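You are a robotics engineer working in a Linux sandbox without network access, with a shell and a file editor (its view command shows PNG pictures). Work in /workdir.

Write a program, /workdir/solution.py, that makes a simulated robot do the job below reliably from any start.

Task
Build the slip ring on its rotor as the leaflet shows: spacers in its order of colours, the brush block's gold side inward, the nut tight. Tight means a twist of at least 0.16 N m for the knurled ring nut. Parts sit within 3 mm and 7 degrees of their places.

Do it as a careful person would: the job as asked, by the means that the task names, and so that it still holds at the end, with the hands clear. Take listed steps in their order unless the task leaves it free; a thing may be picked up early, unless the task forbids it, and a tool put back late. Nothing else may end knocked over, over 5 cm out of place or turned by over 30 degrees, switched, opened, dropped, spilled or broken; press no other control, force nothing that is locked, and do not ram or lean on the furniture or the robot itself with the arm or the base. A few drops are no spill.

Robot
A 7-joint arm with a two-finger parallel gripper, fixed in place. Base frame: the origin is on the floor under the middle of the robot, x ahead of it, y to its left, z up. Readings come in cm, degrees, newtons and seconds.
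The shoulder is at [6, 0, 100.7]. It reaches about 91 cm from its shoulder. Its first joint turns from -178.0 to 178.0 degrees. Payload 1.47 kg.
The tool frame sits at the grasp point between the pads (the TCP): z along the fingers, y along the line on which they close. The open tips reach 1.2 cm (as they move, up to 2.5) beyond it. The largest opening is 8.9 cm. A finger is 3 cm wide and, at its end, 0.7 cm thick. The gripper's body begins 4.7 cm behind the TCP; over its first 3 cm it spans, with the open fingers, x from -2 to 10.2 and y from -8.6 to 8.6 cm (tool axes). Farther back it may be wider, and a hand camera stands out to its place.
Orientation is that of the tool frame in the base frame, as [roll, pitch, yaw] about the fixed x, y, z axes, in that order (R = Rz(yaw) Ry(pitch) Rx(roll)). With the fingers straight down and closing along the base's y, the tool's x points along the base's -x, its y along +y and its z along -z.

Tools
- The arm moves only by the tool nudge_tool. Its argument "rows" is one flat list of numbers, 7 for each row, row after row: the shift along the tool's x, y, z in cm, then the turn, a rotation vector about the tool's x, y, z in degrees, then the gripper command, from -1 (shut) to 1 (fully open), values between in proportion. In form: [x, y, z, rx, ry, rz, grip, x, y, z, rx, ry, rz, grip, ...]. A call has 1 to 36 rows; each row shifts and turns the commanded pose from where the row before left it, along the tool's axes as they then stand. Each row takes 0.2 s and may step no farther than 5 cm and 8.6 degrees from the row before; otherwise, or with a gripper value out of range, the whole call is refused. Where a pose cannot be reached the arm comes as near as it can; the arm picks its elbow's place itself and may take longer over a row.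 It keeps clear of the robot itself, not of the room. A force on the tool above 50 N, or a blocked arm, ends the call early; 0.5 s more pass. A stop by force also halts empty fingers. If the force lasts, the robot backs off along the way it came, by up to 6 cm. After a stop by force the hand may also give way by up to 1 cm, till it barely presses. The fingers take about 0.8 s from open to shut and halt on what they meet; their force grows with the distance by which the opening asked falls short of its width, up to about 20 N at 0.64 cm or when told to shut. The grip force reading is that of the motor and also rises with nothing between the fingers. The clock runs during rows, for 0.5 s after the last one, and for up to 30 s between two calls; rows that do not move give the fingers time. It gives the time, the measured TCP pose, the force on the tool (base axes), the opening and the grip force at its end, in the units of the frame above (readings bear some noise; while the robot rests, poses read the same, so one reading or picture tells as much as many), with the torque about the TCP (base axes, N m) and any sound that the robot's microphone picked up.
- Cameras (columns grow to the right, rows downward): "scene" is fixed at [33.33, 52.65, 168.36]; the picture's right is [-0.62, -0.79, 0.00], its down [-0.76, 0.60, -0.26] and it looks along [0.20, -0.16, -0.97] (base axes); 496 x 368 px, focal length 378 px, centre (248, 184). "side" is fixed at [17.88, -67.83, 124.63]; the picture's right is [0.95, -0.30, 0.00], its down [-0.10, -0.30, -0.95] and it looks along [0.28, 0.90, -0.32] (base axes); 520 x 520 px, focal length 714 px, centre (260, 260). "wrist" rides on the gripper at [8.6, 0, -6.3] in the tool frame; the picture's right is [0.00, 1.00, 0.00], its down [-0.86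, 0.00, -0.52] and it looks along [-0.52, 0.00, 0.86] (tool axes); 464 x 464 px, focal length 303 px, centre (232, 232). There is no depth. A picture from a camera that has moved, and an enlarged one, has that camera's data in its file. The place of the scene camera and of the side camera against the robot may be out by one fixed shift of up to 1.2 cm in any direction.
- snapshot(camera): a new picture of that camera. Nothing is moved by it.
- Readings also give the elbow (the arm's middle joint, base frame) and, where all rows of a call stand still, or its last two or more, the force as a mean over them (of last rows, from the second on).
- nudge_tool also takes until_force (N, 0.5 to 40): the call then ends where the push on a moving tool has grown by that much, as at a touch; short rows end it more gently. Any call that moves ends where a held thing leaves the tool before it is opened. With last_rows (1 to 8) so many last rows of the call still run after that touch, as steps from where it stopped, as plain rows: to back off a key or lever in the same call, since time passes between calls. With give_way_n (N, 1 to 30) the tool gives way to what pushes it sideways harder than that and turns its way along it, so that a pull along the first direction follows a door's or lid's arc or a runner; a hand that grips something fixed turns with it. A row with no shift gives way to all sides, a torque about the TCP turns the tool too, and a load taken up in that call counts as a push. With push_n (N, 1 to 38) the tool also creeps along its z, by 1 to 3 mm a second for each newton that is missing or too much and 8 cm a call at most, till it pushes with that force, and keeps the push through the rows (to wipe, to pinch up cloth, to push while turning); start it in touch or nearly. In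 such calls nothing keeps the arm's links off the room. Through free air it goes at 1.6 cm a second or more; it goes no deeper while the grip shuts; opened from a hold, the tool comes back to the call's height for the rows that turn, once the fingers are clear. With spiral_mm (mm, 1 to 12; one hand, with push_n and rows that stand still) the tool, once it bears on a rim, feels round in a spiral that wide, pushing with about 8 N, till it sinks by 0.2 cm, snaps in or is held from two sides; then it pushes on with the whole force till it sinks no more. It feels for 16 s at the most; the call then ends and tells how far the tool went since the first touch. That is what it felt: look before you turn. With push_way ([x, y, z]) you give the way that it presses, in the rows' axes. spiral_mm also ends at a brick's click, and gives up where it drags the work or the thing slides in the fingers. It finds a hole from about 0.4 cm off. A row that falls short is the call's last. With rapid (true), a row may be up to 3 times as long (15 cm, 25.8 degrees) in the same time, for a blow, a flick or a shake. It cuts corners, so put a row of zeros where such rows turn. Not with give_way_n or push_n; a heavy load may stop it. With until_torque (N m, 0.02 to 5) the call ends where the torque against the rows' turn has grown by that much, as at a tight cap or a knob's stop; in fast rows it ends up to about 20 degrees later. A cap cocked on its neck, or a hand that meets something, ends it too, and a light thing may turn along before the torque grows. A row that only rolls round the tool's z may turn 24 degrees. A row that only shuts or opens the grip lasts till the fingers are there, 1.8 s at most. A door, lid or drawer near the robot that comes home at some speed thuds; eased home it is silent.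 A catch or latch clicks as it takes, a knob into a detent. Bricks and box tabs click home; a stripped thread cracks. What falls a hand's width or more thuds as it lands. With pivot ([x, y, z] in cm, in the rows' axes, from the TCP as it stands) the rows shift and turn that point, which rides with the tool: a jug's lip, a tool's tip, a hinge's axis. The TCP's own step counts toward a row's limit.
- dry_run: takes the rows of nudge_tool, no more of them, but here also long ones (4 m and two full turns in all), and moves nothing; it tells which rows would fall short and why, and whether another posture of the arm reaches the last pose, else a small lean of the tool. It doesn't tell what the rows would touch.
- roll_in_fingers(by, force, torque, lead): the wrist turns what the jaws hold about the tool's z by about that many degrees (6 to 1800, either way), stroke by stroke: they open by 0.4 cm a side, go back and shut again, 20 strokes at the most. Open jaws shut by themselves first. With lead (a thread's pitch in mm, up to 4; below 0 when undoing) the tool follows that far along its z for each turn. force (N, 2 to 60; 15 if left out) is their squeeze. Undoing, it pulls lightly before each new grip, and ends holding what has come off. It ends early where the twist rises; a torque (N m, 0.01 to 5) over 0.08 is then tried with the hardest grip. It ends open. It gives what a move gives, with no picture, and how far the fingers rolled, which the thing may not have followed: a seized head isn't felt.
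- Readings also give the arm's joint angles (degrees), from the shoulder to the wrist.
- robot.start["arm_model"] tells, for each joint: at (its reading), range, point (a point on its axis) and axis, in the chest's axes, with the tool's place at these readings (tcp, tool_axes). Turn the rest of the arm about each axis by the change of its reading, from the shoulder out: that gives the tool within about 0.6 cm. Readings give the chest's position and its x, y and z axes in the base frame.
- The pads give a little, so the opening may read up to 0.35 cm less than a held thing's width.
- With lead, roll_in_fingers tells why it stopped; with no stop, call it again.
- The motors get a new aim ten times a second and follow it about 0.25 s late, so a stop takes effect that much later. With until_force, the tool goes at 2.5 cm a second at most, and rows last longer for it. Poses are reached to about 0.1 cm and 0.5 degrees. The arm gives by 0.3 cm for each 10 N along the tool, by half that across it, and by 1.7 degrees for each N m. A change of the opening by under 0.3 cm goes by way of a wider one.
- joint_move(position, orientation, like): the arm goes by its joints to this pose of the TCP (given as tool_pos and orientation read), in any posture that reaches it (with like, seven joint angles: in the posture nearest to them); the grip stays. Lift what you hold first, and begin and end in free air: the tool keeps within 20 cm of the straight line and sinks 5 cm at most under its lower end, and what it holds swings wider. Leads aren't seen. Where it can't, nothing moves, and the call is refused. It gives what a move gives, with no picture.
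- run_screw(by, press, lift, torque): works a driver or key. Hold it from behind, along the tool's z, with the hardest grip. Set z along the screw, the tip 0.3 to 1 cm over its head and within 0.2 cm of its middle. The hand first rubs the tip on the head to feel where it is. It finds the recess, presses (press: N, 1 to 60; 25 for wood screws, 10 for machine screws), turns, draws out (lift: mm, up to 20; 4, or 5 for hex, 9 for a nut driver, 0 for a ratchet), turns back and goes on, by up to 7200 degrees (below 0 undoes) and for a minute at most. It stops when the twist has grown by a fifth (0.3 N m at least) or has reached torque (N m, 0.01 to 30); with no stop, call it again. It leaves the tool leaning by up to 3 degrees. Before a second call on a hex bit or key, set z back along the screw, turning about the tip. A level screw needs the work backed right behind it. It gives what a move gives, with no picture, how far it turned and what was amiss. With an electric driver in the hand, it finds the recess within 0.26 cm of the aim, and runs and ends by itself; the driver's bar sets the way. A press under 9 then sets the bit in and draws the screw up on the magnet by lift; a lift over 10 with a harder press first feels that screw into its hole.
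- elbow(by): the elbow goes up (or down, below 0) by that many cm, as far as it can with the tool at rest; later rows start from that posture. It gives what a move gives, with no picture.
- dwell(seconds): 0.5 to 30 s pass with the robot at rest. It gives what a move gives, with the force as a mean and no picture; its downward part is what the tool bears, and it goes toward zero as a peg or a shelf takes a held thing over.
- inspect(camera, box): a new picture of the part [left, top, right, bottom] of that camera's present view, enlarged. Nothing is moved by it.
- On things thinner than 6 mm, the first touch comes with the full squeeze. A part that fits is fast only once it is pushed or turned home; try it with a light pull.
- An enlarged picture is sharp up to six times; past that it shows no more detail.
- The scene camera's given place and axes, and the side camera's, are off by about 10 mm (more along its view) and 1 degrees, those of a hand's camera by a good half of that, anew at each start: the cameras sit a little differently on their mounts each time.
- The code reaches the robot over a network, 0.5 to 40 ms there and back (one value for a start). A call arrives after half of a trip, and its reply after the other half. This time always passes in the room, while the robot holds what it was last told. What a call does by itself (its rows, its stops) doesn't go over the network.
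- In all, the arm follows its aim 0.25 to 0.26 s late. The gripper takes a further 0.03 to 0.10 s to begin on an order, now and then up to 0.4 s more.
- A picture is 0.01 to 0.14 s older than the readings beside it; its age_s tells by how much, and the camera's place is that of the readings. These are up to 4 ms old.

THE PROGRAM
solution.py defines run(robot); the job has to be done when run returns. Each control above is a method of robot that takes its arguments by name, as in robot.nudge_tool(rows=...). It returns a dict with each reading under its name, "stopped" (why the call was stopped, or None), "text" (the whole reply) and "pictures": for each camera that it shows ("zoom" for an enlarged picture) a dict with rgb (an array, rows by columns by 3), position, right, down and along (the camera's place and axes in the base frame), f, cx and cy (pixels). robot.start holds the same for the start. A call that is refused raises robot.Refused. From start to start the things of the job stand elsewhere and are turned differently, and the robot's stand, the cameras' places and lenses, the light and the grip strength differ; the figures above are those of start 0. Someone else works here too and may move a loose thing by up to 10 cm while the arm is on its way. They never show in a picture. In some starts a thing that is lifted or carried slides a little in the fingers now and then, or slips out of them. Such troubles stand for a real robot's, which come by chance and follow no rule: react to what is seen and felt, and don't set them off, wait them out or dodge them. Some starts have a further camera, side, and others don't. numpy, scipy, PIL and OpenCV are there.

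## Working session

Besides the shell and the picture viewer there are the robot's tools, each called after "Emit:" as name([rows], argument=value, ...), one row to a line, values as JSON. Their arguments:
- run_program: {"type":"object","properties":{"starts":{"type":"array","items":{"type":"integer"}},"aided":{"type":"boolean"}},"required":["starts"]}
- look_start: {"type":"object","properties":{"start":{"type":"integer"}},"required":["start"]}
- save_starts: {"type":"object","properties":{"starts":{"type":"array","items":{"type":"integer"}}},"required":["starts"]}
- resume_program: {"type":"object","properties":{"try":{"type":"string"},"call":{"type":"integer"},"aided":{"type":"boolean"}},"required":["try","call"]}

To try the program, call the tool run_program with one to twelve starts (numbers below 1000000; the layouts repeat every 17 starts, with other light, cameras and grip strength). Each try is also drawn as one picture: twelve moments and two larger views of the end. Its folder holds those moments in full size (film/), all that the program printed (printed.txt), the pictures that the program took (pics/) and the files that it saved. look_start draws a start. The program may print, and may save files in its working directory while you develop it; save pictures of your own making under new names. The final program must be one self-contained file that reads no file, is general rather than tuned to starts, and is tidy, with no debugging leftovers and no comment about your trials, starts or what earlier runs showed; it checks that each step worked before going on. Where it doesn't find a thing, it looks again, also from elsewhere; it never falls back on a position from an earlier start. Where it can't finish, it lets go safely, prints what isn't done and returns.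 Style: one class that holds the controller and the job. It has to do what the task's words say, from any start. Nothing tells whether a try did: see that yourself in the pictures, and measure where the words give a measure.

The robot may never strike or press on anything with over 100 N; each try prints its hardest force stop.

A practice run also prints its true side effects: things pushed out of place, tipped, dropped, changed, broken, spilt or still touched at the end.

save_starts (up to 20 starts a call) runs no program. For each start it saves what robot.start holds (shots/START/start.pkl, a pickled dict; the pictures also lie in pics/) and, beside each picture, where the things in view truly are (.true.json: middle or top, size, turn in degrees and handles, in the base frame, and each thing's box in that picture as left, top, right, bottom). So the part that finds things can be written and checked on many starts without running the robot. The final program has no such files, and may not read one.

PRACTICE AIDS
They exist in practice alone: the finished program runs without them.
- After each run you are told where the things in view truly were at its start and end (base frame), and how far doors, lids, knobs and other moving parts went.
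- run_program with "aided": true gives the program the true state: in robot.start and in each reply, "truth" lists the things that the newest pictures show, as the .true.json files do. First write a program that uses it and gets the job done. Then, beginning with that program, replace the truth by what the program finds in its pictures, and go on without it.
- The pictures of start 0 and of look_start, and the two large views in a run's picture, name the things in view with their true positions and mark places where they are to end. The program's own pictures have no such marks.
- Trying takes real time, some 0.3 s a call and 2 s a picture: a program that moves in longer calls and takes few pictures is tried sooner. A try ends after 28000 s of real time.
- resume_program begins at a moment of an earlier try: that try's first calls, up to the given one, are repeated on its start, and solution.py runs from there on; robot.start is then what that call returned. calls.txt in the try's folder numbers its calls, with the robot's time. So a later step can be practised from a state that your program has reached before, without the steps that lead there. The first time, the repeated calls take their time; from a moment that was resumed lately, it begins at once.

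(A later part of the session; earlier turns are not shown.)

```bash
cd /workdir/runs/005_start0/; cut -c1-220 printed.txt
```

```text
    err [0.02 0.21 0.27] [ 0.1 -0.2 -0.3]
    err [ 0.04  0.06 -0.06] [-0.3  0.1  0.2]
    err [-0.06 -0.08 -0.04] [-0.1 -0.1 -0.3]
    err [-0.05 -0.05 -0.1 ] [-0.  -0.1  0.3]
ball down 10.1 [48.54, 54.04, 76.63] [179.9, -0.4, 149.8] [-0.2, -0.5, -0.6] [0.02, 0.04, -0.01] 4.79 0.2 None []
shut 11.2 [48.53, 54.05, 76.62] [179.9, -0.5, 149.8] [0.12, 0.25, 0.13] [0.05, -0.04, 0.01] 3.18 20.0 None []
    err [ 0.06  0.02 -0.14] [-0.1 -0.  -0. ]
    err [ 0.05 -0.01  0.08] [-0.1 -0.  -0. ]
    err [-0.09 -0.02 -0.08] [0.2 0.3 0. ]
    err [ 0.04 -0.01  0.04] [ 0.2 -0.4  0. ]
in 19.5 [56.45, 33.02, 87.33] [-179.9, 0.0, 150.0] [0.2, -0.3, -0.2] [-0.03, 0.01, 0.0] 3.18 20.0 None []
low 22.6 [56.55, 33.03, 81.65] [180.0, 0.1, 150.0] [0.3, -0.4, 3.2] [0.01, 0.02, 0.0] 3.18 19.5 None []
   bottom of ring 79.03 expected 76.3
open 23.5 [56.59, 33.05, 81.66] [179.8, 0.2, 150.0] [-0.55, -0.07, 2.97] [0.01, -0.04, 0.01] 4.42 0.0 None []
[('ball bearing', [56.5, 33.0, 76.9], 0), ('slip ring rotor', [56.5, 33.0, 80.4], 0)]
    err [-0.44 -0.27 -0.19] [-0.2  0.1 -0. ]
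    err [-0.38 -0.21 -0.04] [-0.1  0.  -0. ]
    err [-0.38 -0.22 -0.04] [-0.1  0.  -0. ]
    err [-0.16 -0.14  0.06] [ 0.3 -0.3 -0. ]
red down 32.4 [56.16, 52.59, 76.69] [179.7, -0.3, 90.0] [0.0, 0.4, -0.5] [0.0, 0.01, 0.0] 4.54 0.0 None []
shut 33.5 [56.16, 52.59, 76.7] [179.7, -0.3, 90.0] [0.21, 0.08, 0.33] [-0.03, 0.02, -0.02] 3.0 19.9 None []
    err [-0.17  0.08  0.04] [ 0.2 -0.2  0. ]
    err [ 0.05  0.03 -0.05] [-0.2  0.1  0. ]
    err [-0.02 -0.07 -0.05] [-0.2  0.1  0. ]
    err [ 0.01 -0.07  0.05] [ 0.2 -0.2  0. ]
in 42.0 [56.53, 32.96, 87.59] [179.7, 0.1, 150.0] [0.8, 0.6, 0.3] [0.0, 0.02, 0.01] 3.0 20.0 None []
low 45.1 [56.54, 32.94, 81.66] [179.8, -0.1, 150.0] [0.7, 0.1, 4.2] [0.02, 0.04, -0.03] 3.0 19.4 None []
   bottom of ring 78.96 expected 77.3
open 46.4 [56.55, 32.94, 81.67] [179.8, -0.2, 150.0] [0.61, -0.05, 0.38] [-0.03, 0.0, 0.0] 4.15 0.0 None []
[('ball bearing', [56.5, 33.0, 76.9], 0), ('red spacer', [56.5, 33.0, 77.8], 0), ('slip ring rotor', [56.5, 33.0, 80.4], 0)]
    err [0.06 0.04 0.12] [ 0.1 -0.1 -0. ]
    err [-0.14 -0.07 -0.17] [-0.1  0.1 -0. ]
    err [ 0.01  0.04 -0.08] [-0.   0.1 -0. ]
brass down 55.5 [58.83, 45.37, 76.62] [-179.9, 0.1, 90.0] [-0.6, -0.3, 0.2] [0.01, 0.02, 0.01] 4.36 0.0 None []
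shut 56.6 [58.83, 45.38, 76.64] [-179.9, 0.0, 90.0] [0.24, -0.12, -0.3] [0.0, 0.01, 0.01] 2.76 19.9 None []
    err [ 0.15 -0.01  0.06] [-0.1 -0.3  0. ]
    err [-0.07  0.02 -0.09] [ 0.3  0.1 -0.1]
    err [-0.02  0.06  0.03] [-0.2  0.3  0. ]
    err [ 0.04 -0.03  0.02] [ 0.  -0.4  0.4]
in 65.2 [56.49, 33.09, 87.37] [-179.7, -0.2, 149.9] [-0.3, -0.2, -0.2] [-0.02, 0.02, 0.0] 2.76 19.6 None []
low 68.5 [56.56, 33.06, 81.65] [179.9, 0.3, 149.9] [-0.4, -1.0, -0.2] [-0.02, 0.06, 0.03] 2.76 20.1 stopped in row 13: the force on the tool changed by as much as was asked; the commanded pose now lies on the row's line,
   bottom of ring 79.01 expected 78.1
open 69.4 [56.56, 33.07, 81.65] [179.9, 0.3, 149.9] [-0.06, -0.18, 0.28] [-0.01, -0.03, 0.05] 3.99 0.0 None []
[('ball bearing', [56.5, 33.0, 76.9], 0), ('red spacer', [56.5, 33.0, 77.8], 0), ('brass contact ring', [56.5, 33.1, 78.6], 0), ('slip ring rotor', [56.5, 33.0, 80.4], 0)]
    err [0.06 0.08 0.1 ] [ 0.2  0.2 -0.1]
    err [-0.01 -0.08 -0.05] [ 0.2  0.2 -0.2]
    err [-0.02 -0.08 -0.05] [-0.2 -0.2 -0.1]
    err [0.08 0.03 0.07] [0.1 0.1 0.2]
purple down 76.7 [46.4, 30.57, 76.59] [180.0, 0.0, 160.2] [0.3, 0.0, 0.2] [-0.02, -0.03, 0.01] 4.58 0.1 None []
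shut 77.8 [46.37, 30.54, 76.54] [180.0, 0.0, 160.2] [0.45, 0.0, 0.3] [-0.02, 0.03, -0.02] 2.99 20.3 None []
    err [ 0.07 -0.1   0.14] [ 0.2 -0.1  0.1]
    err [ 0.    0.   -0.11] [ 0.2 -0.1  0.1]
in 83.7 [56.49, 32.91, 87.26] [-179.8, -0.1, 149.6] [-0.2, 0.2, 0.6] [0.01, 0.01, 0.02] 2.99 20.0 None []
low 86.9 [56.55, 33.06, 81.64] [-179.9, 0.2, 149.9] [-0.4, -0.3, 1.0] [0.0, 0.05, 0.01] 2.99 19.8 stopped in row 12: the force on the tool changed by as much as was asked; the commanded pose now lies on the row's line, a
   bottom of ring 79.1 expected 79.0
open 87.8 [56.54, 33.05, 81.64] [-179.9, 0.2, 149.9] [-0.39, -0.03, 0.06] [0.0, 0.0, 0.01] 4.15 0.0 None []
[('ball bearing', [56.5, 33.0, 76.9], 0), ('red spacer', [56.5, 33.0, 77.8], 0), ('brass contact ring', [56.5, 33.1, 78.6], 0), ('purple spacer', [56.5, 33.1, 79.5], 0), ('slip ring rotor', [56.5, 33.0, 80.4], 0)]
    err [ -6.88 -11.51  14.78] [ 0.  -0.1 31.2]
    err [ -6.83 -11.43  14.59] [ 0.  -0.1 31.1]
    err [ -6.73 -11.34  14.36] [ 0.1 -0.4 30.3]
    err [ -6.75 -11.2   14.13] [ 0.1 -0.4 29.8]
brass down 94.8 [62.31, 43.14, 90.61] [179.6, 0.0, 119.8] [0.5, 0.4, -0.2] [-0.05, 0.01, 0.0] 4.36 0.0 None []
shut 95.9 [62.31, 43.15, 90.62] [179.6, 0.0, 119.3] [0.09, 0.16, -0.09] [-0.01, -0.04, -0.01] 0.0 15.4 None []
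    err [-0.23  0.11  0.09] [0.  0.2 0. ]
    err [-0.01  0.08  0.13] [0.1 0.2 0.1]
    err [ 0.09 -0.06 -0.07] [-0.2 -0.2  0.1]
    err [ 0.01 -0.02  0.08] [0.  0.1 0.1]
in 104.9 [56.5, 32.87, 101.23] [-179.9, -0.2, 150.0] [-0.1, 0.0, 0.2] [-0.01, -0.01, 0.02] 0.0 15.7 None []
low 107.6 [56.55, 32.99, 96.21] [179.9, 0.0, 149.7] [0.6, 0.1, 0.5] [-0.01, -0.02, -0.03] 0.0 15.6 None []
   bottom of ring 79.58999999999999 expected 79.8
open 108.7 [56.54, 32.99, 96.2] [179.9, 0.0, 149.7] [0.0, 0.01, 0.0] [0.0, 0.02, 0.01] 4.02 0.1 None []
[('ball bearing', [56.5, 33.0, 76.9], 0), ('red spacer', [56.5, 33.0, 77.8], 0), ('brass contact ring', [56.5, 33.1, 78.6], 0), ('purple spacer', [56.5, 33.1, 79.5], 0), ('slip ring rotor', [56.5, 33.0, 80.4], 0)]
    err [-0.46 -0.53  3.04] [ 0.1 -0.3  1.5]
    err [-0.47 -0.53  1.99] [ 0.  -0.2  1. ]
    err [-0.41 -0.5   1.66] [ 0.1 -0.2  1. ]
    err [-0.48 -0.41  1.41] [ 0.1 -0.2  0.5]
green down 117.3 [64.52, 42.89, 77.77] [179.8, -0.1, 90.5] [-0.8, -0.2, -0.4] [0.02, -0.02, -0.03] 4.61 0.0 None []
shut 118.6 [64.52, 42.89, 77.78] [179.8, -0.1, 90.5] [0.01, 0.04, -0.04] [0.02, 0.01, 0.0] 0.0 16.5 None []
    err [0.06 0.15 0.03] [-0.1  0.1 -0.1]
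    err [-0.03 -0.07  0.01] [-0.   0.   0.2]
    err [-0.06  0.04 -0.08] [-0.1  0.1 -0.1]
    err [-0.04 -0.1   0.06] [-0.   0.  -0.2]
in 127.9 [56.61, 33.09, 88.74] [179.9, 0.1, 150.4] [-0.1, 0.1, 2.2] [0.01, 0.04, 0.0] 0.0 16.4 None []
low 129.0 [56.62, 33.08, 88.74] [179.7, 0.2, 150.4] [0.7, -0.2, 0.7] [0.02, -0.04, 0.0] 0.0 16.4 stopped in row 3: the force on the tool changed by as much as was asked; the commanded pose now lies on the row's line, as 
   bottom of ring 84.96 expected 80.7
open 130.1 [56.58, 33.02, 88.73] [179.6, 0.2, 150.4] [0.2, 0.11, 0.44] [0.01, 0.02, -0.02] 4.16 0.1 None []
[('ball bearing', [56.5, 33.0, 76.9], 0), ('red spacer', [56.5, 33.0, 77.8], 0), ('brass contact ring', [56.5, 33.0, 78.6], 0), ('purple spacer', [56.5, 33.0, 79.5], 0), ('slip ring rotor', [56.5, 33.0, 80.4], 0)]
    err [-0.02 -0.01  0.04] [-0.1  0.   0.1]
brass down 136.9 [49.79, 39.61, 76.56] [-180.0, 0.1, 120.0] [-0.1, -0.6, 0.0] [-0.02, -0.02, 0.0] 4.36 0.1 None []
shut 137.8 [49.79, 39.61, 76.56] [-180.0, 0.1, 120.0] [0.45, -0.11, -0.13] [-0.01, 0.02, 0.01] 2.81 19.4 None []
    err [ 0.08 -0.02  0.12] [-0.4 -0.   0.1]
    err [ 0.08 -0.01  0.01] [0.4 0.1 0.1]
    err [-0.04 -0.08 -0.01] [-0.4 -0.   0.1]
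    err [ 0.    0.09 -0.01] [ 0.  -0.4  0.1]
in 145.5 [56.38, 32.97, 87.37] [179.7, -0.3, 149.6] [0.2, -0.5, 0.5] [0.0, -0.02, -0.01] 2.81 19.6 None []
low 147.6 [56.55, 32.91, 83.68] [-179.7, 0.2, 150.1] [-0.6, 0.2, -0.5] [0.03, -0.02, 0.01] 2.81 20.2 None []
   bottom of ring 81.12 expected 81.5
open 148.6 [56.57, 32.89, 83.69] [-179.7, 0.2, 150.1] [-0.16, 0.14, -0.11] [0.0, 0.01, 0.0] 3.96 0.0 None []
[('ball bearing', [56.5, 33.0, 76.9], 0), ('red spacer', [56.5, 33.0, 77.8], 0), ('brass contact ring', [56.5, 33.0, 78.6], 0), ('purple spacer', [56.5, 33.0, 79.5], 0), ('brass contact ring', [56.5, 33.0, 80.3], 0), ('s
    err [-0.02  0.02  0.06] [-0.  0.  0.]
blue down 154.3 [44.66, 47.54, 76.65] [-180.0, 0.0, 150.0] [0.7, 0.4, -0.2] [-0.03, -0.03, 0.0] 4.54 0.1 None []
shut 155.5 [44.66, 47.54, 76.66] [-180.0, 0.0, 150.0] [-0.31, -0.01, 0.21] [0.0, 0.01, -0.01] 3.0 20.1 None []
    err [-0.09 -0.17 -0.07] [-0.1 -0.1 -0.1]
    err [0.05 0.14 0.06] [ 0.  -0.1  0. ]
    err [-0.01  0.02 -0.05] [ 0.  -0.1 -0.1]
in 162.7 [56.61, 33.07, 87.51] [179.9, 0.1, 149.9] [-0.2, -0.6, -0.8] [0.0, -0.03, -0.02] 3.0 20.0 None []
low 164.5 [56.51, 33.17, 84.81] [180.0, -0.4, 150.4] [-0.4, 0.3, 0.5] [-0.03, 0.01, -0.02] 3.0 19.8 None []
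   bottom of ring 82.15 expected 82.4
open 165.4 [56.51, 33.17, 84.81] [180.0, -0.4, 150.4] [0.43, 0.19, -0.04] [0.02, -0.03, 0.04] 4.16 0.1 None []
[('ball bearing', [56.5, 33.0, 76.9], 0), ('red spacer', [56.5, 33.0, 77.8], 0), ('brass contact ring', [56.5, 33.0, 78.6], 0), ('purple spacer', [56.5, 33.0, 79.5], 0), ('brass contact ring', [56.5, 33.0, 80.3], 0), ('b
    err [ -1.43 -13.14  14.05] [ 0.2 -0.2  0. ]
    err [ -1.49 -12.89  13.82] [ 0.3 -0.3  0. ]
    err [ -1.54 -12.78  13.52] [ 0.3 -0.3 -0.1]
    err [ -1.63 -12.64  13.25] [ 0.2 -0.2 -0.1]
ball down 172.8 [57.34, 49.34, 89.72] [179.6, 0.1, 150.0] [-0.9, 0.2, 0.4] [-0.05, -0.02, -0.01] 4.74 0.1 None []
shut 174.0 [57.34, 49.34, 89.72] [179.6, 0.1, 150.0] [0.11, 0.04, 0.17] [0.0, 0.03, 0.0] 0.01 15.7 None []
    err [ 0.07 -0.06 -0.14] [0.1 0.  0.1]
    err [0.09 0.08 0.13] [ 0.2 -0.   0.1]
    err [-0.07  0.09 -0.13] [-0.5 -0.1  0.1]
    err [-0.03 -0.05  0.08] [ 0.2 -0.  -0.4]
in 181.7 [56.57, 33.07, 100.49] [179.9, -0.1, 150.1] [0.2, 0.1, -0.1] [-0.01, 0.01, 0.0] 0.01 15.2 None []
low 183.0 [56.49, 33.01, 98.69] [179.9, -0.1, 150.1] [0.1, -0.3, 0.4] [0.02, 0.03, -0.01] 0.01 14.8 None []
   bottom of ring 82.97 expected 83.2
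open 184.2 [56.48, 33.03, 98.64] [-179.6, -0.2, 150.1] [-0.16, -0.16, -0.33] [0.03, -0.03, 0.0] 4.4 0.0 None []
[('ball bearing', [56.5, 33.0, 76.9], 0), ('red spacer', [56.5, 33.0, 77.8], 0), ('brass contact ring', [56.5, 33.0, 78.6], 0), ('purple spacer', [56.5, 33.0, 79.5], 0), ('brass contact ring', [56.5, 33.0, 80.3], 0), ('b
```

```bash
cd /workdir; python3 - <<'EOF'
import cv2, numpy as np, json
im=cv2.imread('runs/003_start0/pics/003_wrist.png')
CAM=np.array([8.6,0,-6.3]); AL=np.array([-0.5176,0,0.8556]); DN=np.array([-0.8556,0,-0.5176]); RT=np.array([0,1,0])
outs=[]
for y in (4.45,-4.45):
    xs=np.arange(-4,4,0.02); zs=np.arange(-5,3,0.02)
    X,Z=np.meshgrid(xs,zs); P=np.stack([X,X*0+y,Z],-1)-CAM
    u=232+302.6*(P@RT)/(P@AL); v=232+302.6*(P@DN)/(P@AL)
    o=cv2.remap(im,(u-.5).astype('f'),(v-.5).astype('f'),cv2.INTER_CUBIC); o=np.clip((o/255.)**.5*300,0,255).astype('uint8')
    for k in range(0,400,50): o[k,::4]=(0,255,255); o[::4,k]=(0,255,255)
    cv2.circle(o,(200,250),3,(0,0,255),-1); outs.append(o)
a=cv2.imread('runs/005_start0/pics/'+sorted(f for f in __import__('os').listdir('runs/005_start0/pics') if 'zoom.png' in f)[0])
b=cv2.imread('runs/005_start0/pics/'+sorted(f for f in __import__('os').listdir('runs/005_start0/pics') if 'wrist.png' in f)[1])
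cv2.imwrite('v/a.png',np.hstack(outs+[cv2.resize(a,(400,400)),cv2.resize(b,(400,400))]))
EOF
grep -m1 "stopped in row" runs/005_start0/printed.txt
```

```text
low 68.5 [56.56, 33.06, 81.65] [179.9, 0.3, 149.9] [-0.4, -1.0, -0.2] [-0.02, 0.06, 0.03] 2.76 20.1 stopped in row 13: the force on the tool changed by as much as was asked; the commanded pose now lies on the row's line, as far along as the tool got []
```

View /workdir/v/a.png

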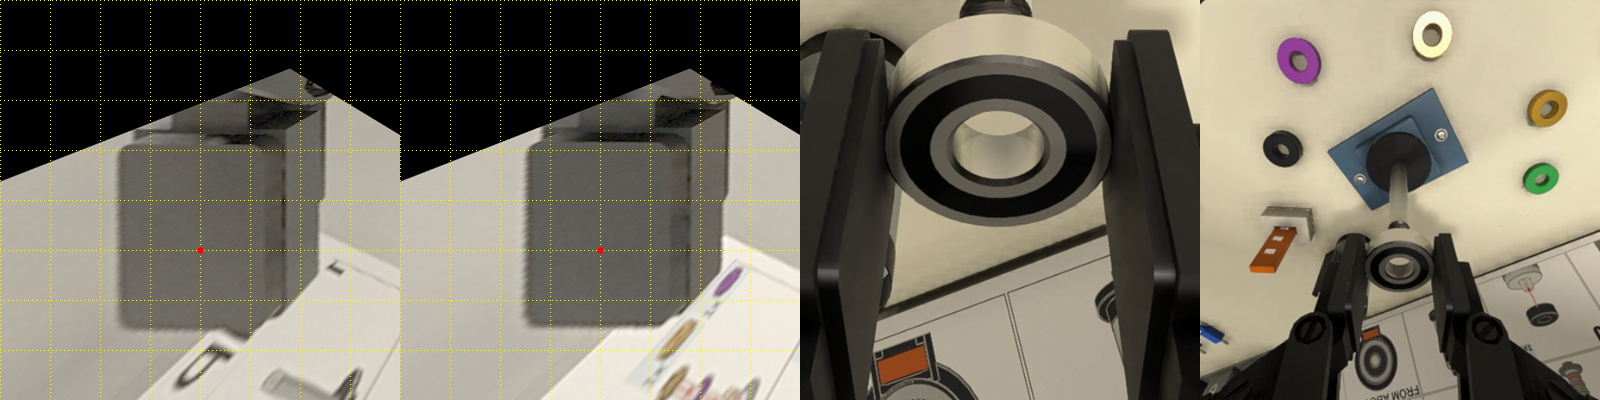

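```bash
cd /workdir; mkdir -p data; cat > solution.py <<'EOF'
import numpy as np, pickle, os
from scipy.spatial.transform import Rotation as Rot
CAM=np.array([8.6,0,-6.3]); AL=np.array([-0.5176,0,0.8556]); SH=np.array([6,0,100.7])
def R_of(yaw,tilt=0):
    return Rot.from_euler('z',yaw,degrees=True)*Rot.from_euler('y',tilt,degrees=True)*Rot.from_euler('xyz',[180,0,180],degrees=True)
def bearing(p): return np.degrees(np.arctan2(p[1],p[0]-6))
def u(a): return np.array([np.cos(np.radians(a)),np.sin(np.radians(a)),0])
class J:
    def __init__(s,robot):
        s.r=robot; s.take(robot.start); s.grip=1; s.tilt=0; s.yaw=0 if robot.start['joint angles'][6]>0 else 360; s.D=[]; s.T={}
    def take(s,r):
        s.last=r; s.p=np.array(r['tool_pos']); s.R=Rot.from_euler('xyz',r['orientation'],degrees=True); return r
    def move(s,p,yaw,tilt,step=4,**kw):
        p=np.array(p,float); b=bearing(p); yaw=b+(yaw-b)%360
        n=int(max(1,np.ceil(np.linalg.norm(p-s.p)/step),np.ceil(np.hypot(yaw-s.yaw,tilt-s.tilt)/7.5)))
        rows=[]; P,R=s.p,s.R
        for i in range(1,n+1):
            k=i/n; Pi=s.p+(p-s.p)*k; Ri=R_of(s.yaw+(yaw-s.yaw)*k,s.tilt+(tilt-s.tilt)*k)
            rows+=[*R.inv().apply(Pi-P),*(R.inv()*Ri).as_rotvec(degrees=True),s.grip]; P,R=Pi,Ri
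        rows=[float(x) for x in rows]
        for i in range(0,len(rows),252): r=s.take(s.r.nudge_tool(rows=rows[i:i+252],**kw))
        s.yaw,s.tilt=yaw,tilt
        print(np.round(s.p-p,1),round(yaw-b),tilt,r['joint angles'],r['stopped'])
    def shot(s,tag,box=None):
        r=s.r.snapshot(camera='wrist') if box is None else s.r.inspect(camera='wrist',box=box)
        pic=list(r['pictures'].values())[0]
        for t in r['truth']: s.T[(t['name'],tuple(t['centre']))]=t
        s.D.append((tag,pic,s.last['tool_pos'],s.last['orientation']))
    def look(s,tag,p,yaw,tilt,d,zoom=None):
        R=R_of(yaw,tilt); s.move(np.array(p)-R.apply(AL)*d-R.apply(CAM),yaw,tilt)
        s.shot(tag,None if zoom is None else [232-zoom,232-zoom,232+zoom,232+zoom])
    def get(s,n): return [t for t in s.T.values() if t['name'].startswith(n)][0]
    def run(s):
        for t in s.r.start['truth']: s.T[(t['name'],tuple(t['centre']))]=t
        b=bearing(s.p)
        for db in (0,45,-45):
            s.look('scan',SH*[1,1,0]+u(b+db)*50+[0,0,74],b+db+180,31,46)
            if any(k[0].startswith('slip') for k in s.T) and db: break
        ro=s.get('slip'); A=np.array([*ro['centre'][:2],74]); f=ro['yaw']+90; b=bearing(A)
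        print('rotor',A,'front',f,'bearing',b)
        for k in (-17,0,20):
            p=A+u(f+90)*k-u(f)*3
            s.look('over',p,bearing(p)+180,31,40)
        for dy,t in ((180,15),(100,0),(25,0),(260,0),(335,0)):
            s.look('cal',A,b+dy,t,34)
        dy=(f-b)%360; dy=np.clip(dy,20,340)
        s.look('leaf',A+u(f)*27+[0,0,14],b+dy,-30,42,150)
        for n in ('clear','orange'):
            c=np.array(s.get(n)['centre']); b=bearing(c)
            for dy,t in ((300,0),(180,20),(60,0)):
                s.look(n,c,b+dy,t,25,70)
        pickle.dump(dict(D=s.D,T=list(s.T.values())),open('rec.pkl','wb'))
def run(robot): J(robot).run()
EOF
```

```text
(no output)
```

Emit:
run_program(starts=[4,7,13,15,5,10], aided=true)

```text
start 4: the program ran to its end; ended at 60 s after 34 calls; force stops 0; side effects: none; picture: runs/006_start4/film.png
truly, at the start (base frame, cm): ball bearing middle [14.5, 55.2, 74.5], turned -157.0 degrees; red spacer middle [33.1, 42.2, 74.4], turned -121.0 degrees; brass contact ring middle [37.5, 38.1, 74.4], turned 111.0 degrees; purple spacer middle [34.2, 70.8, 74.4], turned 17.0 degrees; brass contact ring middle [31.7, 65.1, 74.4], turned -67.0 degrees; green spacer middle [40.3, 62.7, 74.4], turned -16.0 degrees; brass contact ring middle [48.2, 52.8, 74.4], turned -60.0 degrees; blue spacer middle [44.1, 57.8, 74.4], turned -145.0 degrees; ball bearing middle [32.0, 34.9, 74.5], turned -160.0 degrees; clear housing middle [65.3, 35.3, 77.9], turned 8.0 degrees; orange brush block middle [54.2, 34.9, 77.7], turned -21.0 degrees; end cover middle [23.7, 48.9, 74.4], turned 60.0 degrees; knurled ring nut middle [43.8, 28.9, 74.6], turned -147.0 degrees; slip ring rotor middle [41.4, 45.6, 80.4], turned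 -45.0 degrees; brush stand middle [54.2, 34.9, 74.9], turned -21.0 degrees
truly, at the end (base frame, cm): ball bearing middle [14.5, 55.2, 74.5], turned -157.0 degrees; red spacer middle [33.1, 42.2, 74.4], turned -121.0 degrees; brass contact ring middle [37.5, 38.1, 74.4], turned 111.0 degrees; purple spacer middle [34.2, 70.8, 74.4], turned 17.0 degrees; brass contact ring middle [31.7, 65.1, 74.4], turned -67.0 degrees; green spacer middle [40.3, 62.7, 74.4], turned -16.0 degrees; brass contact ring middle [48.2, 52.8, 74.4], turned -60.0 degrees; blue spacer middle [44.1, 57.8, 74.4], turned -145.0 degrees; ball bearing middle [32.0, 34.9, 74.5], turned -160.0 degrees; clear housing middle [65.3, 35.3, 77.9], turned 8.0 degrees; orange brush block middle [54.2, 34.9, 77.7], turned -21.0 degrees; end cover middle [23.7, 48.9, 74.4], turned 60.0 degrees; knurled ring nut middle [43.8, 28.9, 74.6], turned -147.0 degrees; brush stand middle [54.2, 34.9, 74.9], turned -21.0 degrees; slip ring rotor middle [41.4, 45.6, 80.4], turned -45.0 degrees; blue lead middle [66.5, 17.0, 74.2]
[-0.1  0.  -0.1] 180 31 [19.7, -27.5, 16.1, 132.0, 12.5, 43.9, -9.2] None
[ 0.4 -0.  -0. ] 180 31 [46.8, -30.9, 29.9, 131.3, 25.0, 46.7, -18.8] None
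rotor [41.4 45.6 74. ] front 45.0 bearing 52.177245850855016
[-0.2  0.1  0.2] 180 31 [16.3, -15.1, 17.8, 131.5, 8.6, 32.2, -6.2] None
[-0.2  0.1 -0.1] 180 31 [27.0, -16.3, 24.5, 132.2, 13.3, 32.3, -9.6] None
[ 0.2 -0.1 -0.2] 180 31 [33.3, -4.2, 37.5, 121.0, 4.2, 31.5, -3.1] None
[-0.1  0.2  0.2] 180 15 [27.6, 16.4, 27.7, 100.0, -9.9, 50.4, 6.6] None
[-0.2 -0.1 -0.1] 109 0 [33.8, 25.9, 13.0, 83.1, -6.1, 71.8, 75.3] None
[-0.  0. -0.] 29 0 [40.7, 5.4, 7.3, 110.4, -0.7, 64.3, 151.1] None
[ 0.1 -0.  -0. ] 251 0 [34.2, 30.1, 35.6, 81.7, -17.6, 74.1, -61.3] None
[-0.1 -0.1 -0. ] 331 0 [8.4, 7.2, 50.4, 111.3, -6.2, 63.7, -145.7] None
[-0.   0.2  0.1] 335 -30 [14.8, 7.6, 49.7, 103.4, -27.9, 48.5, -134.9] None
[ 0.2 -0.1 -0.1] 297 0 [17.5, 48.3, 31.1, 57.6, -23.1, 79.4, -107.2] None
[-0.2 -0.  -0. ] 180 20 [22.0, 28.6, 10.8, 90.9, -7.8, 41.2, 4.9] None
[0.1 0.  0.1] 63 0 [33.4, 45.1, -10.7, 58.0, 7.5, 77.5, 113.7] None
[-0.  -0.  -0.1] 296 0 [11.9, 25.2, 33.5, 94.8, -14.9, 64.4, -106.9] None
[ 0.  -0.2 -0.1] 180 20 [20.5, 11.6, 15.8, 116.0, -5.6, 33.0, 4.0] None
[0. 0. 0.] 64 0 [33.0, 21.9, -0.8, 94.7, 0.0, 63.3, 116.2] None

start 7: the program ran to its end; ended at 61 s after 34 calls; force stops 0; side effects: none; picture: runs/006_start7/film.png
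truly, at the start (base frame, cm): ball bearing middle [27.8, 34.1, 74.5], turned -95.0 degrees; red spacer middle [32.1, 28.5, 74.4], turned 107.0 degrees; brass contact ring middle [22.1, 49.6, 74.4], turned 84.0 degrees; purple spacer middle [36.4, 43.8, 74.4], turned -74.0 degrees; brass contact ring middle [16.9, 37.8, 74.4], turned -17.0 degrees; green spacer middle [8.6, 47.1, 74.4], turned -99.0 degrees; brass contact ring middle [24.1, 55.7, 74.4], turned -86.0 degrees; blue spacer middle [23.3, 42.0, 74.4], turned -143.0 degrees; ball bearing middle [41.0, 47.8, 74.5], turned -111.0 degrees; clear housing middle [41.5, 19.5, 77.9], turned 88.0 degrees; orange brush block middle [54.5, 36.9, 77.7], turned -51.0 degrees; end cover middle [57.1, 26.6, 74.4], turned 57.0 degrees; knurled ring nut middle [44.6, 12.0, 74.6], turned -111.0 degrees; slip ring rotor middle [37.8, 35.0, 80.4], turned -45.0 degrees; brush stand middle [54.5, 36.9, 74.9], turned -51.0 degrees; leaflet middle [56.0, 54.3, 87.3], turned -46.0 degrees
truly, at the end (base frame, cm): ball bearing middle [27.8, 34.1, 74.5], turned -95.0 degrees; red spacer middle [32.1, 28.5, 74.4], turned 107.0 degrees; brass contact ring middle [22.1, 49.6, 74.4], turned 84.0 degrees; purple spacer middle [36.4, 43.8, 74.4], turned -74.0 degrees; brass contact ring middle [16.9, 37.8, 74.4], turned -17.0 degrees; green spacer middle [8.6, 47.1, 74.4], turned -99.0 degrees; brass contact ring middle [24.1, 55.7, 74.4], turned -86.0 degrees; blue spacer middle [23.3, 42.0, 74.4], turned -143.0 degrees; ball bearing middle [41.0, 47.8, 74.5], turned -111.0 degrees; clear housing middle [41.5, 19.5, 77.9], turned 88.0 degrees; orange brush block middle [54.5, 36.9, 77.7], turned -51.0 degrees; end cover middle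 [57.1, 26.6, 74.4], turned 57.0 degrees; knurled ring nut middle [44.6, 12.0, 74.6], turned -111.0 degrees; brush stand middle [54.5, 36.9, 74.9], turned -51.0 degrees; slip ring rotor middle [37.8, 35.0, 80.4], turned -45.0 degrees; leaflet middle [56.0, 54.3, 87.3], turned -46.0 degrees
[-0.  -0.   0.1] 180 31 [22.0, -27.6, 14.8, 132.2, 11.8, 43.7, -8.5] None
[-0.  -0.1  0. ] 180 31 [49.0, -30.8, 29.2, 131.1, 24.2, 47.3, -18.0] None
rotor [37.8 35.  74. ] front 45.0 bearing 47.7426113574816
[0.2 0.2 0.1] 180 31 [15.3, -31.8, 10.5, 145.3, 10.8, 35.7, -8.4] None
[ 0.2 -0.1 -0.1] 180 31 [30.8, -38.5, 15.4, 149.3, 17.3, 37.9, -12.9] None
[-0.1  0.1 -0.1] 180 31 [44.5, -28.1, 25.4, 140.8, 21.7, 35.1, -16.0] None
[-0.1  0.   0. ] 180 15 [25.0, -5.3, 22.2, 124.3, 3.3, 45.8, -2.3] None
[ 0. -0. -0.] 110 0 [19.3, 5.2, 19.0, 110.9, -2.4, 64.0, 71.9] None
[-0.1 -0.1  0.1] 31 0 [18.0, -16.0, 22.3, 132.0, 6.8, 62.9, 143.3] None
[ 0.1 -0.   0. ] 250 0 [34.5, 5.9, 24.4, 110.3, -2.7, 64.5, -67.4] None
[ 0.  -0.1  0.1] 329 0 [34.7, -15.4, 16.9, 132.0, 5.4, 62.8, -154.7] None
[-0.1  0.1 -0.1] 331 -30 [33.3, -15.3, 26.5, 124.2, -13.0, 44.9, -139.6] None
[ 0.1 -0.1 -0.2] 294 0 [21.0, -14.0, 12.7, 138.0, 3.5, 55.5, -117.1] None
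[ 0.1 -0.   0.1] 180 20 [4.7, -27.4, 24.7, 152.9, 20.8, 33.6, -15.7] None
[-0.  0.  0.] 66 0 [-35.2, -24.0, 54.4, 136.7, 22.4, 59.9, 96.5] None
[-0.   0.1 -0.1] 296 0 [-5.9, 43.8, 66.3, 88.0, -41.0, 75.6, -92.6] None
[-0.1  0.  -0. ] 180 20 [-8.1, 20.2, 48.9, 111.7, -25.1, 36.6, 17.3] None
[0.  0.1 0. ] 64 0 [13.6, 27.0, 25.4, 89.9, -12.9, 66.1, 124.5] None

start 13: the program ran to its end; ended at 73 s after 35 calls; force stops 0; side effects: none; picture: runs/006_start13/film.png
truly, at the start (base frame, cm): ball bearing middle [48.9, 49.3, 74.5], turned -64.0 degrees; red spacer middle [45.9, 23.5, 74.4], turned 113.0 degrees; brass contact ring middle [55.0, 20.8, 74.4], turned -143.0 degrees; purple spacer middle [81.7, 19.3, 74.4], turned -127.0 degrees; brass contact ring middle [32.7, 48.5, 74.4], turned 67.0 degrees; green spacer middle [69.4, 33.6, 74.4], turned 7.0 degrees; brass contact ring middle [38.6, 51.9, 74.4], turned -57.0 degrees; blue spacer middle [59.5, 45.7, 74.4], turned -21.0 degrees; ball bearing middle [66.1, 28.3, 74.5], turned -129.0 degrees; clear housing middle [61.2, 14.6, 77.9], turned -144.0 degrees; orange brush block middle [68.5, 11.7, 77.7], turned -49.0 degrees; end cover middle [44.8, 31.2, 74.4], turned -26.0 degrees; knurled ring nut middle [60.8, 37.6, 74.6], turned 180.0 degrees; brush stand middle [68.5, 11.7, 74.9], turned -49.0 degrees; slip ring rotor middle [55.5, 31.5, 80.4], turned -45.0 degrees
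truly, at the end (base frame, cm): ball bearing middle [48.9, 49.3, 74.5], turned -64.0 degrees; red spacer middle [45.9, 23.5, 74.4], turned 113.0 degrees; brass contact ring middle [55.0, 20.8, 74.4], turned -143.0 degrees; purple spacer middle [81.7, 19.3, 74.4], turned -127.0 degrees; brass contact ring middle [32.7, 48.5, 74.4], turned 67.0 degrees; green spacer middle [69.4, 33.6, 74.4], turned 7.0 degrees; brass contact ring middle [38.6, 51.9, 74.4], turned -57.0 degrees; blue spacer middle [59.5, 45.7, 74.4], turned -21.0 degrees; ball bearing middle [66.1, 28.3, 74.5], turned -129.0 degrees; clear housing middle [61.2, 14.6, 77.9], turned -144.0 degrees; orange brush block middle [68.5, 11.7, 77.7], turned -49.0 degrees; end cover middle [44.8, 31.2, 74.4], turned -26.0 degrees; knurled ring nut middle [60.8, 37.6, 74.6], turned 180.0 degrees; brush stand middle [68.5, 11.7, 74.9], turned -49.0 degrees; blue lead middle [80.6, 2.9, 74.2]; blue plug middle [88.0, 13.6, 74.6], turned -45.0 degrees
[ 0.   0.  -0.1] 180 31 [25.2, -29.0, -23.7, 131.6, -18.9, 45.3, 14.2] None
[-0.1  0.   0. ] 180 31 [51.9, -26.7, -8.4, 132.0, -6.7, 43.6, 5.1] None
rotor [55.5 31.5 74. ] front 45.0 bearing 32.47119229084849
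[ 0.2  0.  -0.1] 180 31 [39.4, -0.9, -23.1, 118.1, -0.7, 31.8, 0.3] None
[-0.1 -0.1  0.2] 180 31 [49.3, -13.8, -16.7, 130.6, -7.9, 31.6, 5.9] None
[-0.1 -0.   0. ] 180 31 [59.6, -15.1, -6.6, 132.4, -3.2, 31.5, 2.2] None
[ 0.1 -0.  -0.1] 180 15 [49.1, 17.6, -19.0, 97.6, 7.5, 51.1, -4.8] None
[-0.   0.2 -0. ] 108 0 [45.8, 30.6, -29.8, 79.2, 15.5, 74.2, 62.8] None
[-0.  -0.2  0. ] 29 0 [69.9, 9.1, -44.4, 108.7, 6.9, 64.7, 145.4] None
[ 0.1 -0.  -0.1] 252 0 [46.4, 28.3, -7.7, 78.9, 4.1, 73.3, -74.0] None
[0.  0.  0.1] 331 0 [36.1, 7.1, 0.7, 108.0, -0.2, 65.0, -150.7] None
[-0.  -0.1  0.1] 23 -30 [57.6, 5.5, -33.1, 104.4, 22.9, 45.7, 140.7] None
[ 0.1  0.1 -0. ] 296 0 [23.8, 17.2, -5.6, 101.4, 1.6, 61.3, -117.1] None
[-0.  -0.  -0.1] 180 20 [34.6, 7.2, -20.2, 121.5, 4.7, 31.7, -3.3] None
[ 0. -0.  0.] 64 0 [42.0, 20.6, -35.7, 100.8, 13.3, 63.0, 107.1] None
[-0.1  0.1 -0.1] 296 0 [13.1, 30.2, 1.5, 82.3, -1.2, 67.5, -116.0] None
[ 0.  -0.2 -0. ] 180 20 [27.9, 19.6, -19.1, 105.5, 10.5, 36.5, -6.9] None
[ 0.  0. -0.] 64 0 [35.6, 36.2, -39.7, 81.4, 23.5, 70.8, 103.0] None

start 15: the program crashed; ended at 62 s after 34 calls; force stops 0; side effects: none; picture: runs/006_start15/film.png
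truly, at the start (base frame, cm): ball bearing middle [50.4, 51.5, 74.5], turned 4.0 degrees; red spacer middle [40.1, 49.6, 74.4], turned 85.0 degrees; brass contact ring middle [54.6, 46.5, 74.4], turned 70.0 degrees; purple spacer middle [34.2, 45.3, 74.4], turned 112.0 degrees; brass contact ring middle [27.0, 40.6, 74.4], turned -160.0 degrees; green spacer middle [42.9, 32.4, 74.4], turned 48.0 degrees; brass contact ring middle [59.2, 43.8, 74.4], turned 135.0 degrees; blue spacer middle [66.5, 36.2, 74.4], turned -150.0 degrees; ball bearing middle [40.2, 40.8, 74.5], turned -32.0 degrees; clear housing middle [64.3, 12.9, 77.9], turned -73.0 degrees; orange brush block middle [73.7, 29.0, 77.7], turned -13.0 degrees; end cover middle [55.8, 17.8, 74.4], turned 26.0 degrees; knurled ring nut middle [48.2, 26.2, 74.6], turned 131.0 degrees
truly, at the end (base frame, cm): ball bearing middle [50.4, 51.5, 74.5], turned 4.0 degrees; red spacer middle [40.1, 49.6, 74.4], turned 85.0 degrees; brass contact ring middle [54.6, 46.5, 74.4], turned 70.0 degrees; purple spacer middle [34.2, 45.3, 74.4], turned 112.0 degrees; brass contact ring middle [27.0, 40.6, 74.4], turned -160.0 degrees; green spacer middle [42.9, 32.4, 74.4], turned 48.0 degrees; brass contact ring middle [59.2, 43.8, 74.4], turned 135.0 degrees; blue spacer middle [66.5, 36.2, 74.4], turned -150.0 degrees; ball bearing middle [40.2, 40.8, 74.5], turned -32.0 degrees; clear housing middle [64.3, 12.9, 77.9], turned -73.0 degrees; orange brush block middle [73.7, 29.0, 77.7], turned -13.0 degrees; end cover middle [55.8, 17.8, 74.4], turned 26.0 degrees; knurled ring nut middle [48.2, 26.2, 74.6], turned 131.0 degrees; brush stand middle [73.7, 29.0, 74.9], turned -13.0 degrees; slip ring rotor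 middle [52.0, 35.0, 80.4], turned -45.0 degrees; leaflet middle [72.0, 52.7, 87.3], turned -43.0 degrees
[-0.1  0.1  0.1] 180 31 [-1.3, -26.7, -8.7, 131.8, -6.5, 43.9, 4.9] None
[ 0.   0.  -0.2] 180 31 [24.5, -26.6, 7.7, 132.5, 5.5, 42.9, -4.3] None
rotor [52. 35. 74.] front 45.0 bearing 37.26640190097714
[ 0.1 -0.1  0.1] 180 31 [16.6, -5.3, 3.6, 122.5, 1.4, 32.1, -1.3] None
[ 0.1  0.1 -0.2] 180 31 [25.5, -14.7, 10.9, 132.4, 5.0, 30.8, -3.3] None
[ 0.2 -0.4 -0.2] 180 31 [36.6, -14.2, 19.9, 131.3, 8.7, 31.3, -6.6] None
[-0.4  0.2  0.1] 180 15 [26.5, 14.8, 12.2, 100.5, -3.5, 50.3, 2.4] None
[0.1 0.1 0. ] 108 0 [29.6, 25.8, -0.8, 82.3, 0.2, 71.6, 71.5] None
[-0.1  0.2  0.1] 29 0 [39.5, 5.6, -6.7, 109.9, 0.7, 64.7, 150.3] None
[ 0.1 -0.2  0. ] 252 0 [31.5, 26.7, 18.5, 82.5, -8.8, 72.2, -66.1] None
[ 0. -0.  0.] 331 0 [15.0, 6.0, 27.6, 110.4, -2.8, 64.3, -148.7] None
[-0.2  0.1  0.1] 25 -30 [31.0, 4.3, -2.7, 104.9, 20.1, 45.6, 140.0] None
[ 0.  -0.1  0.1] 296 0 [-1.1, 23.2, 20.5, 94.0, -8.6, 64.4, -110.9] None
[-0.   0.2 -0.1] 180 20 [9.3, 11.6, 3.6, 115.1, -2.3, 33.4, 2.4] None
[-0.1 -0.1  0. ] 64 0 [19.3, 22.5, -12.7, 94.2, 5.3, 63.9, 112.5] None
[-0.6 -1.8 -0.1] 297 0 [20.9, 65.7, 21.4, 22.8, -19.4, 93.0, -95.6] None
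[-3.1  1.1 -0.8] 180 20 [20.9, 66.7, 22.0, 21.0, -19.6, 93.9, -103.7] None
Traceback (most recent call last):
  File "solution.py", line 53, in run
    def run(robot): J(robot).run()
                    ~~~~~~~~~~~~^^
  File "solution.py", line 51, in run
    s.look(n,c,b+dy,t,25,70)
    ~~~~~~^^^^^^^^^^^^^^^^^^
  File "solution.py", line 30, in look
    R=R_of(yaw,tilt); s.move(np.array(p)-R.apply(AL)*d-R.apply(CAM),yaw,tilt)
                      ~~~~~~^^^^^^^^^^^^^^^^^^^^^^^^^^^^^^^^^^^^^^^^^^^^^^^^^
  File "solution.py", line 21, in move
    for i in range(0,len(rows),252): r=s.take(s.r.nudge_tool(rows=rows[i:i+252],**kw))
                                              ~~~~~~~~~~~~~~^^^^^^^^^^^^^^^^^^^^^^^^^
Refused: row 1 steps farther than a row can; nothing moved

start 5: the program crashed; ended at 28 s after 21 calls; force stops 0; side effects: none; picture: runs/006_start5/film.png
truly, at the start (base frame, cm): ball bearing middle [18.9, 55.8, 74.5], turned -164.0 degrees; red spacer middle [32.7, 39.0, 74.4], turned -90.0 degrees; brass contact ring middle [40.2, 74.7, 74.4], turned 14.0 degrees; purple spacer middle [53.3, 49.2, 74.4], turned 19.0 degrees; brass contact ring middle [32.7, 60.4, 74.4], turned 89.0 degrees; green spacer middle [58.9, 45.6, 74.4], turned -123.0 degrees; brass contact ring middle [32.2, 48.0, 74.4], turned 154.0 degrees; blue spacer middle [35.6, 67.8, 74.4], turned 51.0 degrees; ball bearing middle [41.6, 52.4, 74.5], turned -27.0 degrees; clear housing middle [50.8, 26.9, 77.9], turned -140.0 degrees; orange brush block middle [62.9, 31.8, 77.7], turned -15.0 degrees; end cover middle [56.1, 15.8, 74.4], turned 131.0 degrees; knurled ring nut middle [56.5, 35.6, 74.6], turned -61.0 degrees; scrap tray middle [8.8,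 66.1, 75.4], turned -45.0 degrees; black clamp knob middle [-2.5, 76.0, 83.2], turned -45.0 degrees
truly, at the end (base frame, cm): ball bearing middle [18.9, 55.8, 74.5], turned -164.0 degrees; red spacer middle [32.7, 39.0, 74.4], turned -90.0 degrees; brass contact ring middle [40.2, 74.7, 74.4], turned 14.0 degrees; purple spacer middle [53.3, 49.2, 74.4], turned 19.0 degrees; brass contact ring middle [32.7, 60.4, 74.4], turned 89.0 degrees; green spacer middle [58.9, 45.6, 74.4], turned -123.0 degrees; brass contact ring middle [32.2, 48.0, 74.4], turned 154.0 degrees; blue spacer middle [35.6, 67.8, 74.4], turned 51.0 degrees; ball bearing middle [41.6, 52.4, 74.5], turned -27.0 degrees; clear housing middle [50.8, 26.9, 77.9], turned -140.0 degrees; orange brush block middle [62.9, 31.8, 77.7], turned -15.0 degrees; end cover middle [56.1, 15.8, 74.4], turned 131.0 degrees; knurled ring nut middle [56.5, 35.6, 74.6], turned -61.0 degrees; slip ring rotor middle [44.9, 42.1, 80.4], turned -45.0 degrees; leaflet middle [64.3, 61.4, 87.3], turned -45.0 degrees; brush stand middle [62.9, 31.8, 74.9], turned -15.0 degrees
[ 0.1 -0.1  0. ] 180 31 [72.1, -27.3, 14.4, 131.8, 11.7, 44.2, -9.0] None
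[ 9.   3.9 -0.1] 180 31 [175.6, -43.5, -39.2, 133.4, -41.9, 56.5, 31.8] None
[ 0.3 -0.1  0. ] 180 31 [116.0, -49.8, -50.2, 127.6, -54.3, 64.2, 38.3] None
rotor [44.9 42.1 74. ] front 45.0 bearing 47.26236047411951
[-0.1 -0.1 -0.2] 180 31 [114.1, -46.4, -67.6, 125.1, -63.7, 55.5, 42.3] None
[-0.1  0.1 -0. ] 180 31 [125.6, -44.5, -63.3, 128.4, -60.0, 53.7, 41.2] None
[-0.  -0.1  0.2] 180 31 [152.7, -35.5, -72.7, 120.6, -53.3, 48.3, 36.3] None
[ 0.   0.  -0.1] 180 15 [166.1, -40.6, -100.2, 98.3, -48.0, 63.5, 28.6] None
[0.  0.2 0.2] 109 0 [174.7, -41.9, -114.2, 81.5, -38.3, 80.6, 93.5] None
[-0.  -0.1 -0. ] 29 0 [156.9, -11.9, -109.9, 111.3, -12.2, 65.1, 159.8] None
[ 0.9 -4.7 -0. ] 251 0 [175.0, -52.9, -92.5, 90.7, -52.9, 87.1, 24.1] None
Traceback (most recent call last):
  File "solution.py", line 53, in run
    def run(robot): J(robot).run()
                    ~~~~~~~~~~~~^^
  File "solution.py", line 45, in run
    s.look('cal',A,b+dy,t,34)
    ~~~~~~^^^^^^^^^^^^^^^^^^^
  File "solution.py", line 30, in look
    R=R_of(yaw,tilt); s.move(np.array(p)-R.apply(AL)*d-R.apply(CAM),yaw,tilt)
                      ~~~~~~^^^^^^^^^^^^^^^^^^^^^^^^^^^^^^^^^^^^^^^^^^^^^^^^^
  File "solution.py", line 21, in move
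    for i in range(0,len(rows),252): r=s.take(s.r.nudge_tool(rows=rows[i:i+252],**kw))
                                              ~~~~~~~~~~~~~~^^^^^^^^^^^^^^^^^^^^^^^^^
Refused: row 1 steps farther than a row can; nothing moved

start 10: the program ran to its end; ended at 72 s after 36 calls; force stops 0; side effects: none; picture: runs/006_start10/film.png
truly, at the start (base frame, cm): ball bearing middle [34.5, -21.3, 74.5], turned 152.0 degrees; red spacer middle [28.7, -33.1, 74.4], turned 154.0 degrees; brass contact ring middle [37.7, -41.9, 74.4], turned -91.0 degrees; purple spacer middle [20.2, -36.4, 74.4], turned -46.0 degrees; brass contact ring middle [22.6, -31.0, 74.4], turned 123.0 degrees; green spacer middle [41.9, -36.3, 74.4], turned -100.0 degrees; brass contact ring middle [51.3, -29.1, 74.4], turned -59.0 degrees; blue spacer middle [46.8, -23.1, 74.4], turned 33.0 degrees; ball bearing middle [15.1, -43.5, 74.5], turned -54.0 degrees; clear housing middle [33.5, -53.8, 77.9], turned -85.0 degrees; orange brush block middle [17.7, -50.7, 77.7], turned -173.0 degrees; end cover middle [6.7, -60.9, 74.4], turned -32.0 degrees; knurled ring nut middle [5.9, -52.7, 74.6], turned 9.0 degrees; slip ring rotor middle [27.9, -44.9, 80.4], turned -135.0 degrees; brush stand middle [17.7, -50.7, 74.9], turned -173.0 degrees; leaflet middle [44.7, -65.2, 87.3], turned -133.0 degrees
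truly, at the end (base frame, cm): ball bearing middle [34.5, -21.3, 74.5], turned 152.0 degrees; red spacer middle [28.7, -33.1, 74.4], turned 154.0 degrees; brass contact ring middle [37.7, -41.9, 74.4], turned -91.0 degrees; purple spacer middle [20.2, -36.4, 74.4], turned -46.0 degrees; brass contact ring middle [22.6, -31.0, 74.4], turned 123.0 degrees; green spacer middle [41.9, -36.3, 74.4], turned -100.0 degrees; brass contact ring middle [51.3, -29.1, 74.4], turned -59.0 degrees; blue spacer middle [46.8, -23.1, 74.4], turned 33.0 degrees; ball bearing middle [15.1, -43.5, 74.5], turned -54.0 degrees; clear housing middle [33.5, -53.8, 77.9], turned -85.0 degrees; orange brush block middle [17.7, -50.7, 77.7], turned -173.0 degrees; end cover middle [6.7, -60.9, 74.4], turned -32.0 degrees; knurled ring nut middle [5.9, -52.7, 74.6], turned 9.0 degrees; brush stand middle [17.7, -50.7, 74.9], turned -173.0 degrees; slip ring rotor middle [27.9, -44.9, 80.4], turned -135.0 degrees; blue lead middle [-0.7, -70.0, 74.2]
[0.1 0.1 0. ] 180 31 [-53.1, -27.0, -11.4, 132.0, -9.3, 43.8, 6.9] None
[ 0.  -0.   0.2] 180 31 [-25.6, -26.2, 3.1, 131.7, 2.5, 43.7, -2.0] None
rotor [ 27.9 -44.9  74. ] front -45.0 bearing -63.999168341256976
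[-0.3  0.  -0.1] 180 31 [-60.0, -14.8, -21.3, 131.3, -10.0, 31.7, 7.1] None
[ 0.  -0.1 -0.3] 180 31 [-52.9, -31.3, -11.6, 145.6, -11.2, 34.2, 8.4] None
[0.2 0.  0.3] 180 31 [-37.0, -36.9, -2.8, 148.7, -2.9, 37.3, 2.4] None
[-0.   0.   0.1] 180 15 [-46.8, 0.0, -17.2, 118.8, -0.2, 46.3, -0.1] None
[-0.   0.  -0.1] 110 0 [-50.2, 11.1, -25.6, 104.5, 5.2, 65.6, 66.7] None
[ 0.1  0.  -0.1] 30 0 [-45.0, -10.2, -23.0, 127.2, -4.0, 62.1, 153.1] None
[-0.  -0.1 -0.1] 250 0 [-37.6, 11.1, -18.0, 103.9, 3.3, 65.9, -72.6] None
[ 0.   0.1 -0.1] 330 0 [-38.3, -10.2, -19.4, 127.4, -3.6, 62.0, -146.8] None
[-0.1  0.1 -0. ] 20 -30 [-55.3, -14.4, -11.7, 125.3, 13.0, 41.9, 149.0] None
[ 0.1 -0.1 -0.1] 296 0 [-65.4, 24.0, 7.6, 91.7, -3.4, 64.5, -114.3] None
[-0.   0.1  0.2] 180 20 [-51.9, 12.7, -11.5, 113.5, 3.7, 34.1, -2.4] None
[-0.1 -0.  -0.1] 64 0 [-44.2, 25.8, -27.6, 92.1, 12.9, 65.1, 108.2] None
[ 0.  -0.1  0.1] 296 0 [-65.1, 8.0, -8.0, 113.8, 1.5, 58.2, -116.8] None
[0.1 0.1 0. ] 180 20 [-62.6, -2.3, -14.2, 132.4, -1.4, 29.9, 1.4] None
[-0.1 -0.1  0.1] 64 0 [-68.4, 8.5, -13.6, 113.4, 2.1, 58.6, 114.1] None
```

```bash
cd /workdir; for s in 4 7 13 10; do cp runs/006_start$s/rec.pkl data/a$s.pkl 2>/dev/null || find runs/006_start$s -name '*.pkl'; done; ls data; python3 - <<'EOF'
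import pickle,cv2,numpy as np
rows=[]
for s in (4,7,13):
    D=pickle.load(open(f'data/a{s}.pkl','rb'))['D']
    rows.append(np.hstack([D[i][1]['rgb'][:,:,::-1] for i in (0,3,6,10)]))
cv2.imwrite('v/a.png',np.vstack(rows))
EOF
```

```text
a10.pkl
a13.pkl
a4.pkl
a7.pkl
```

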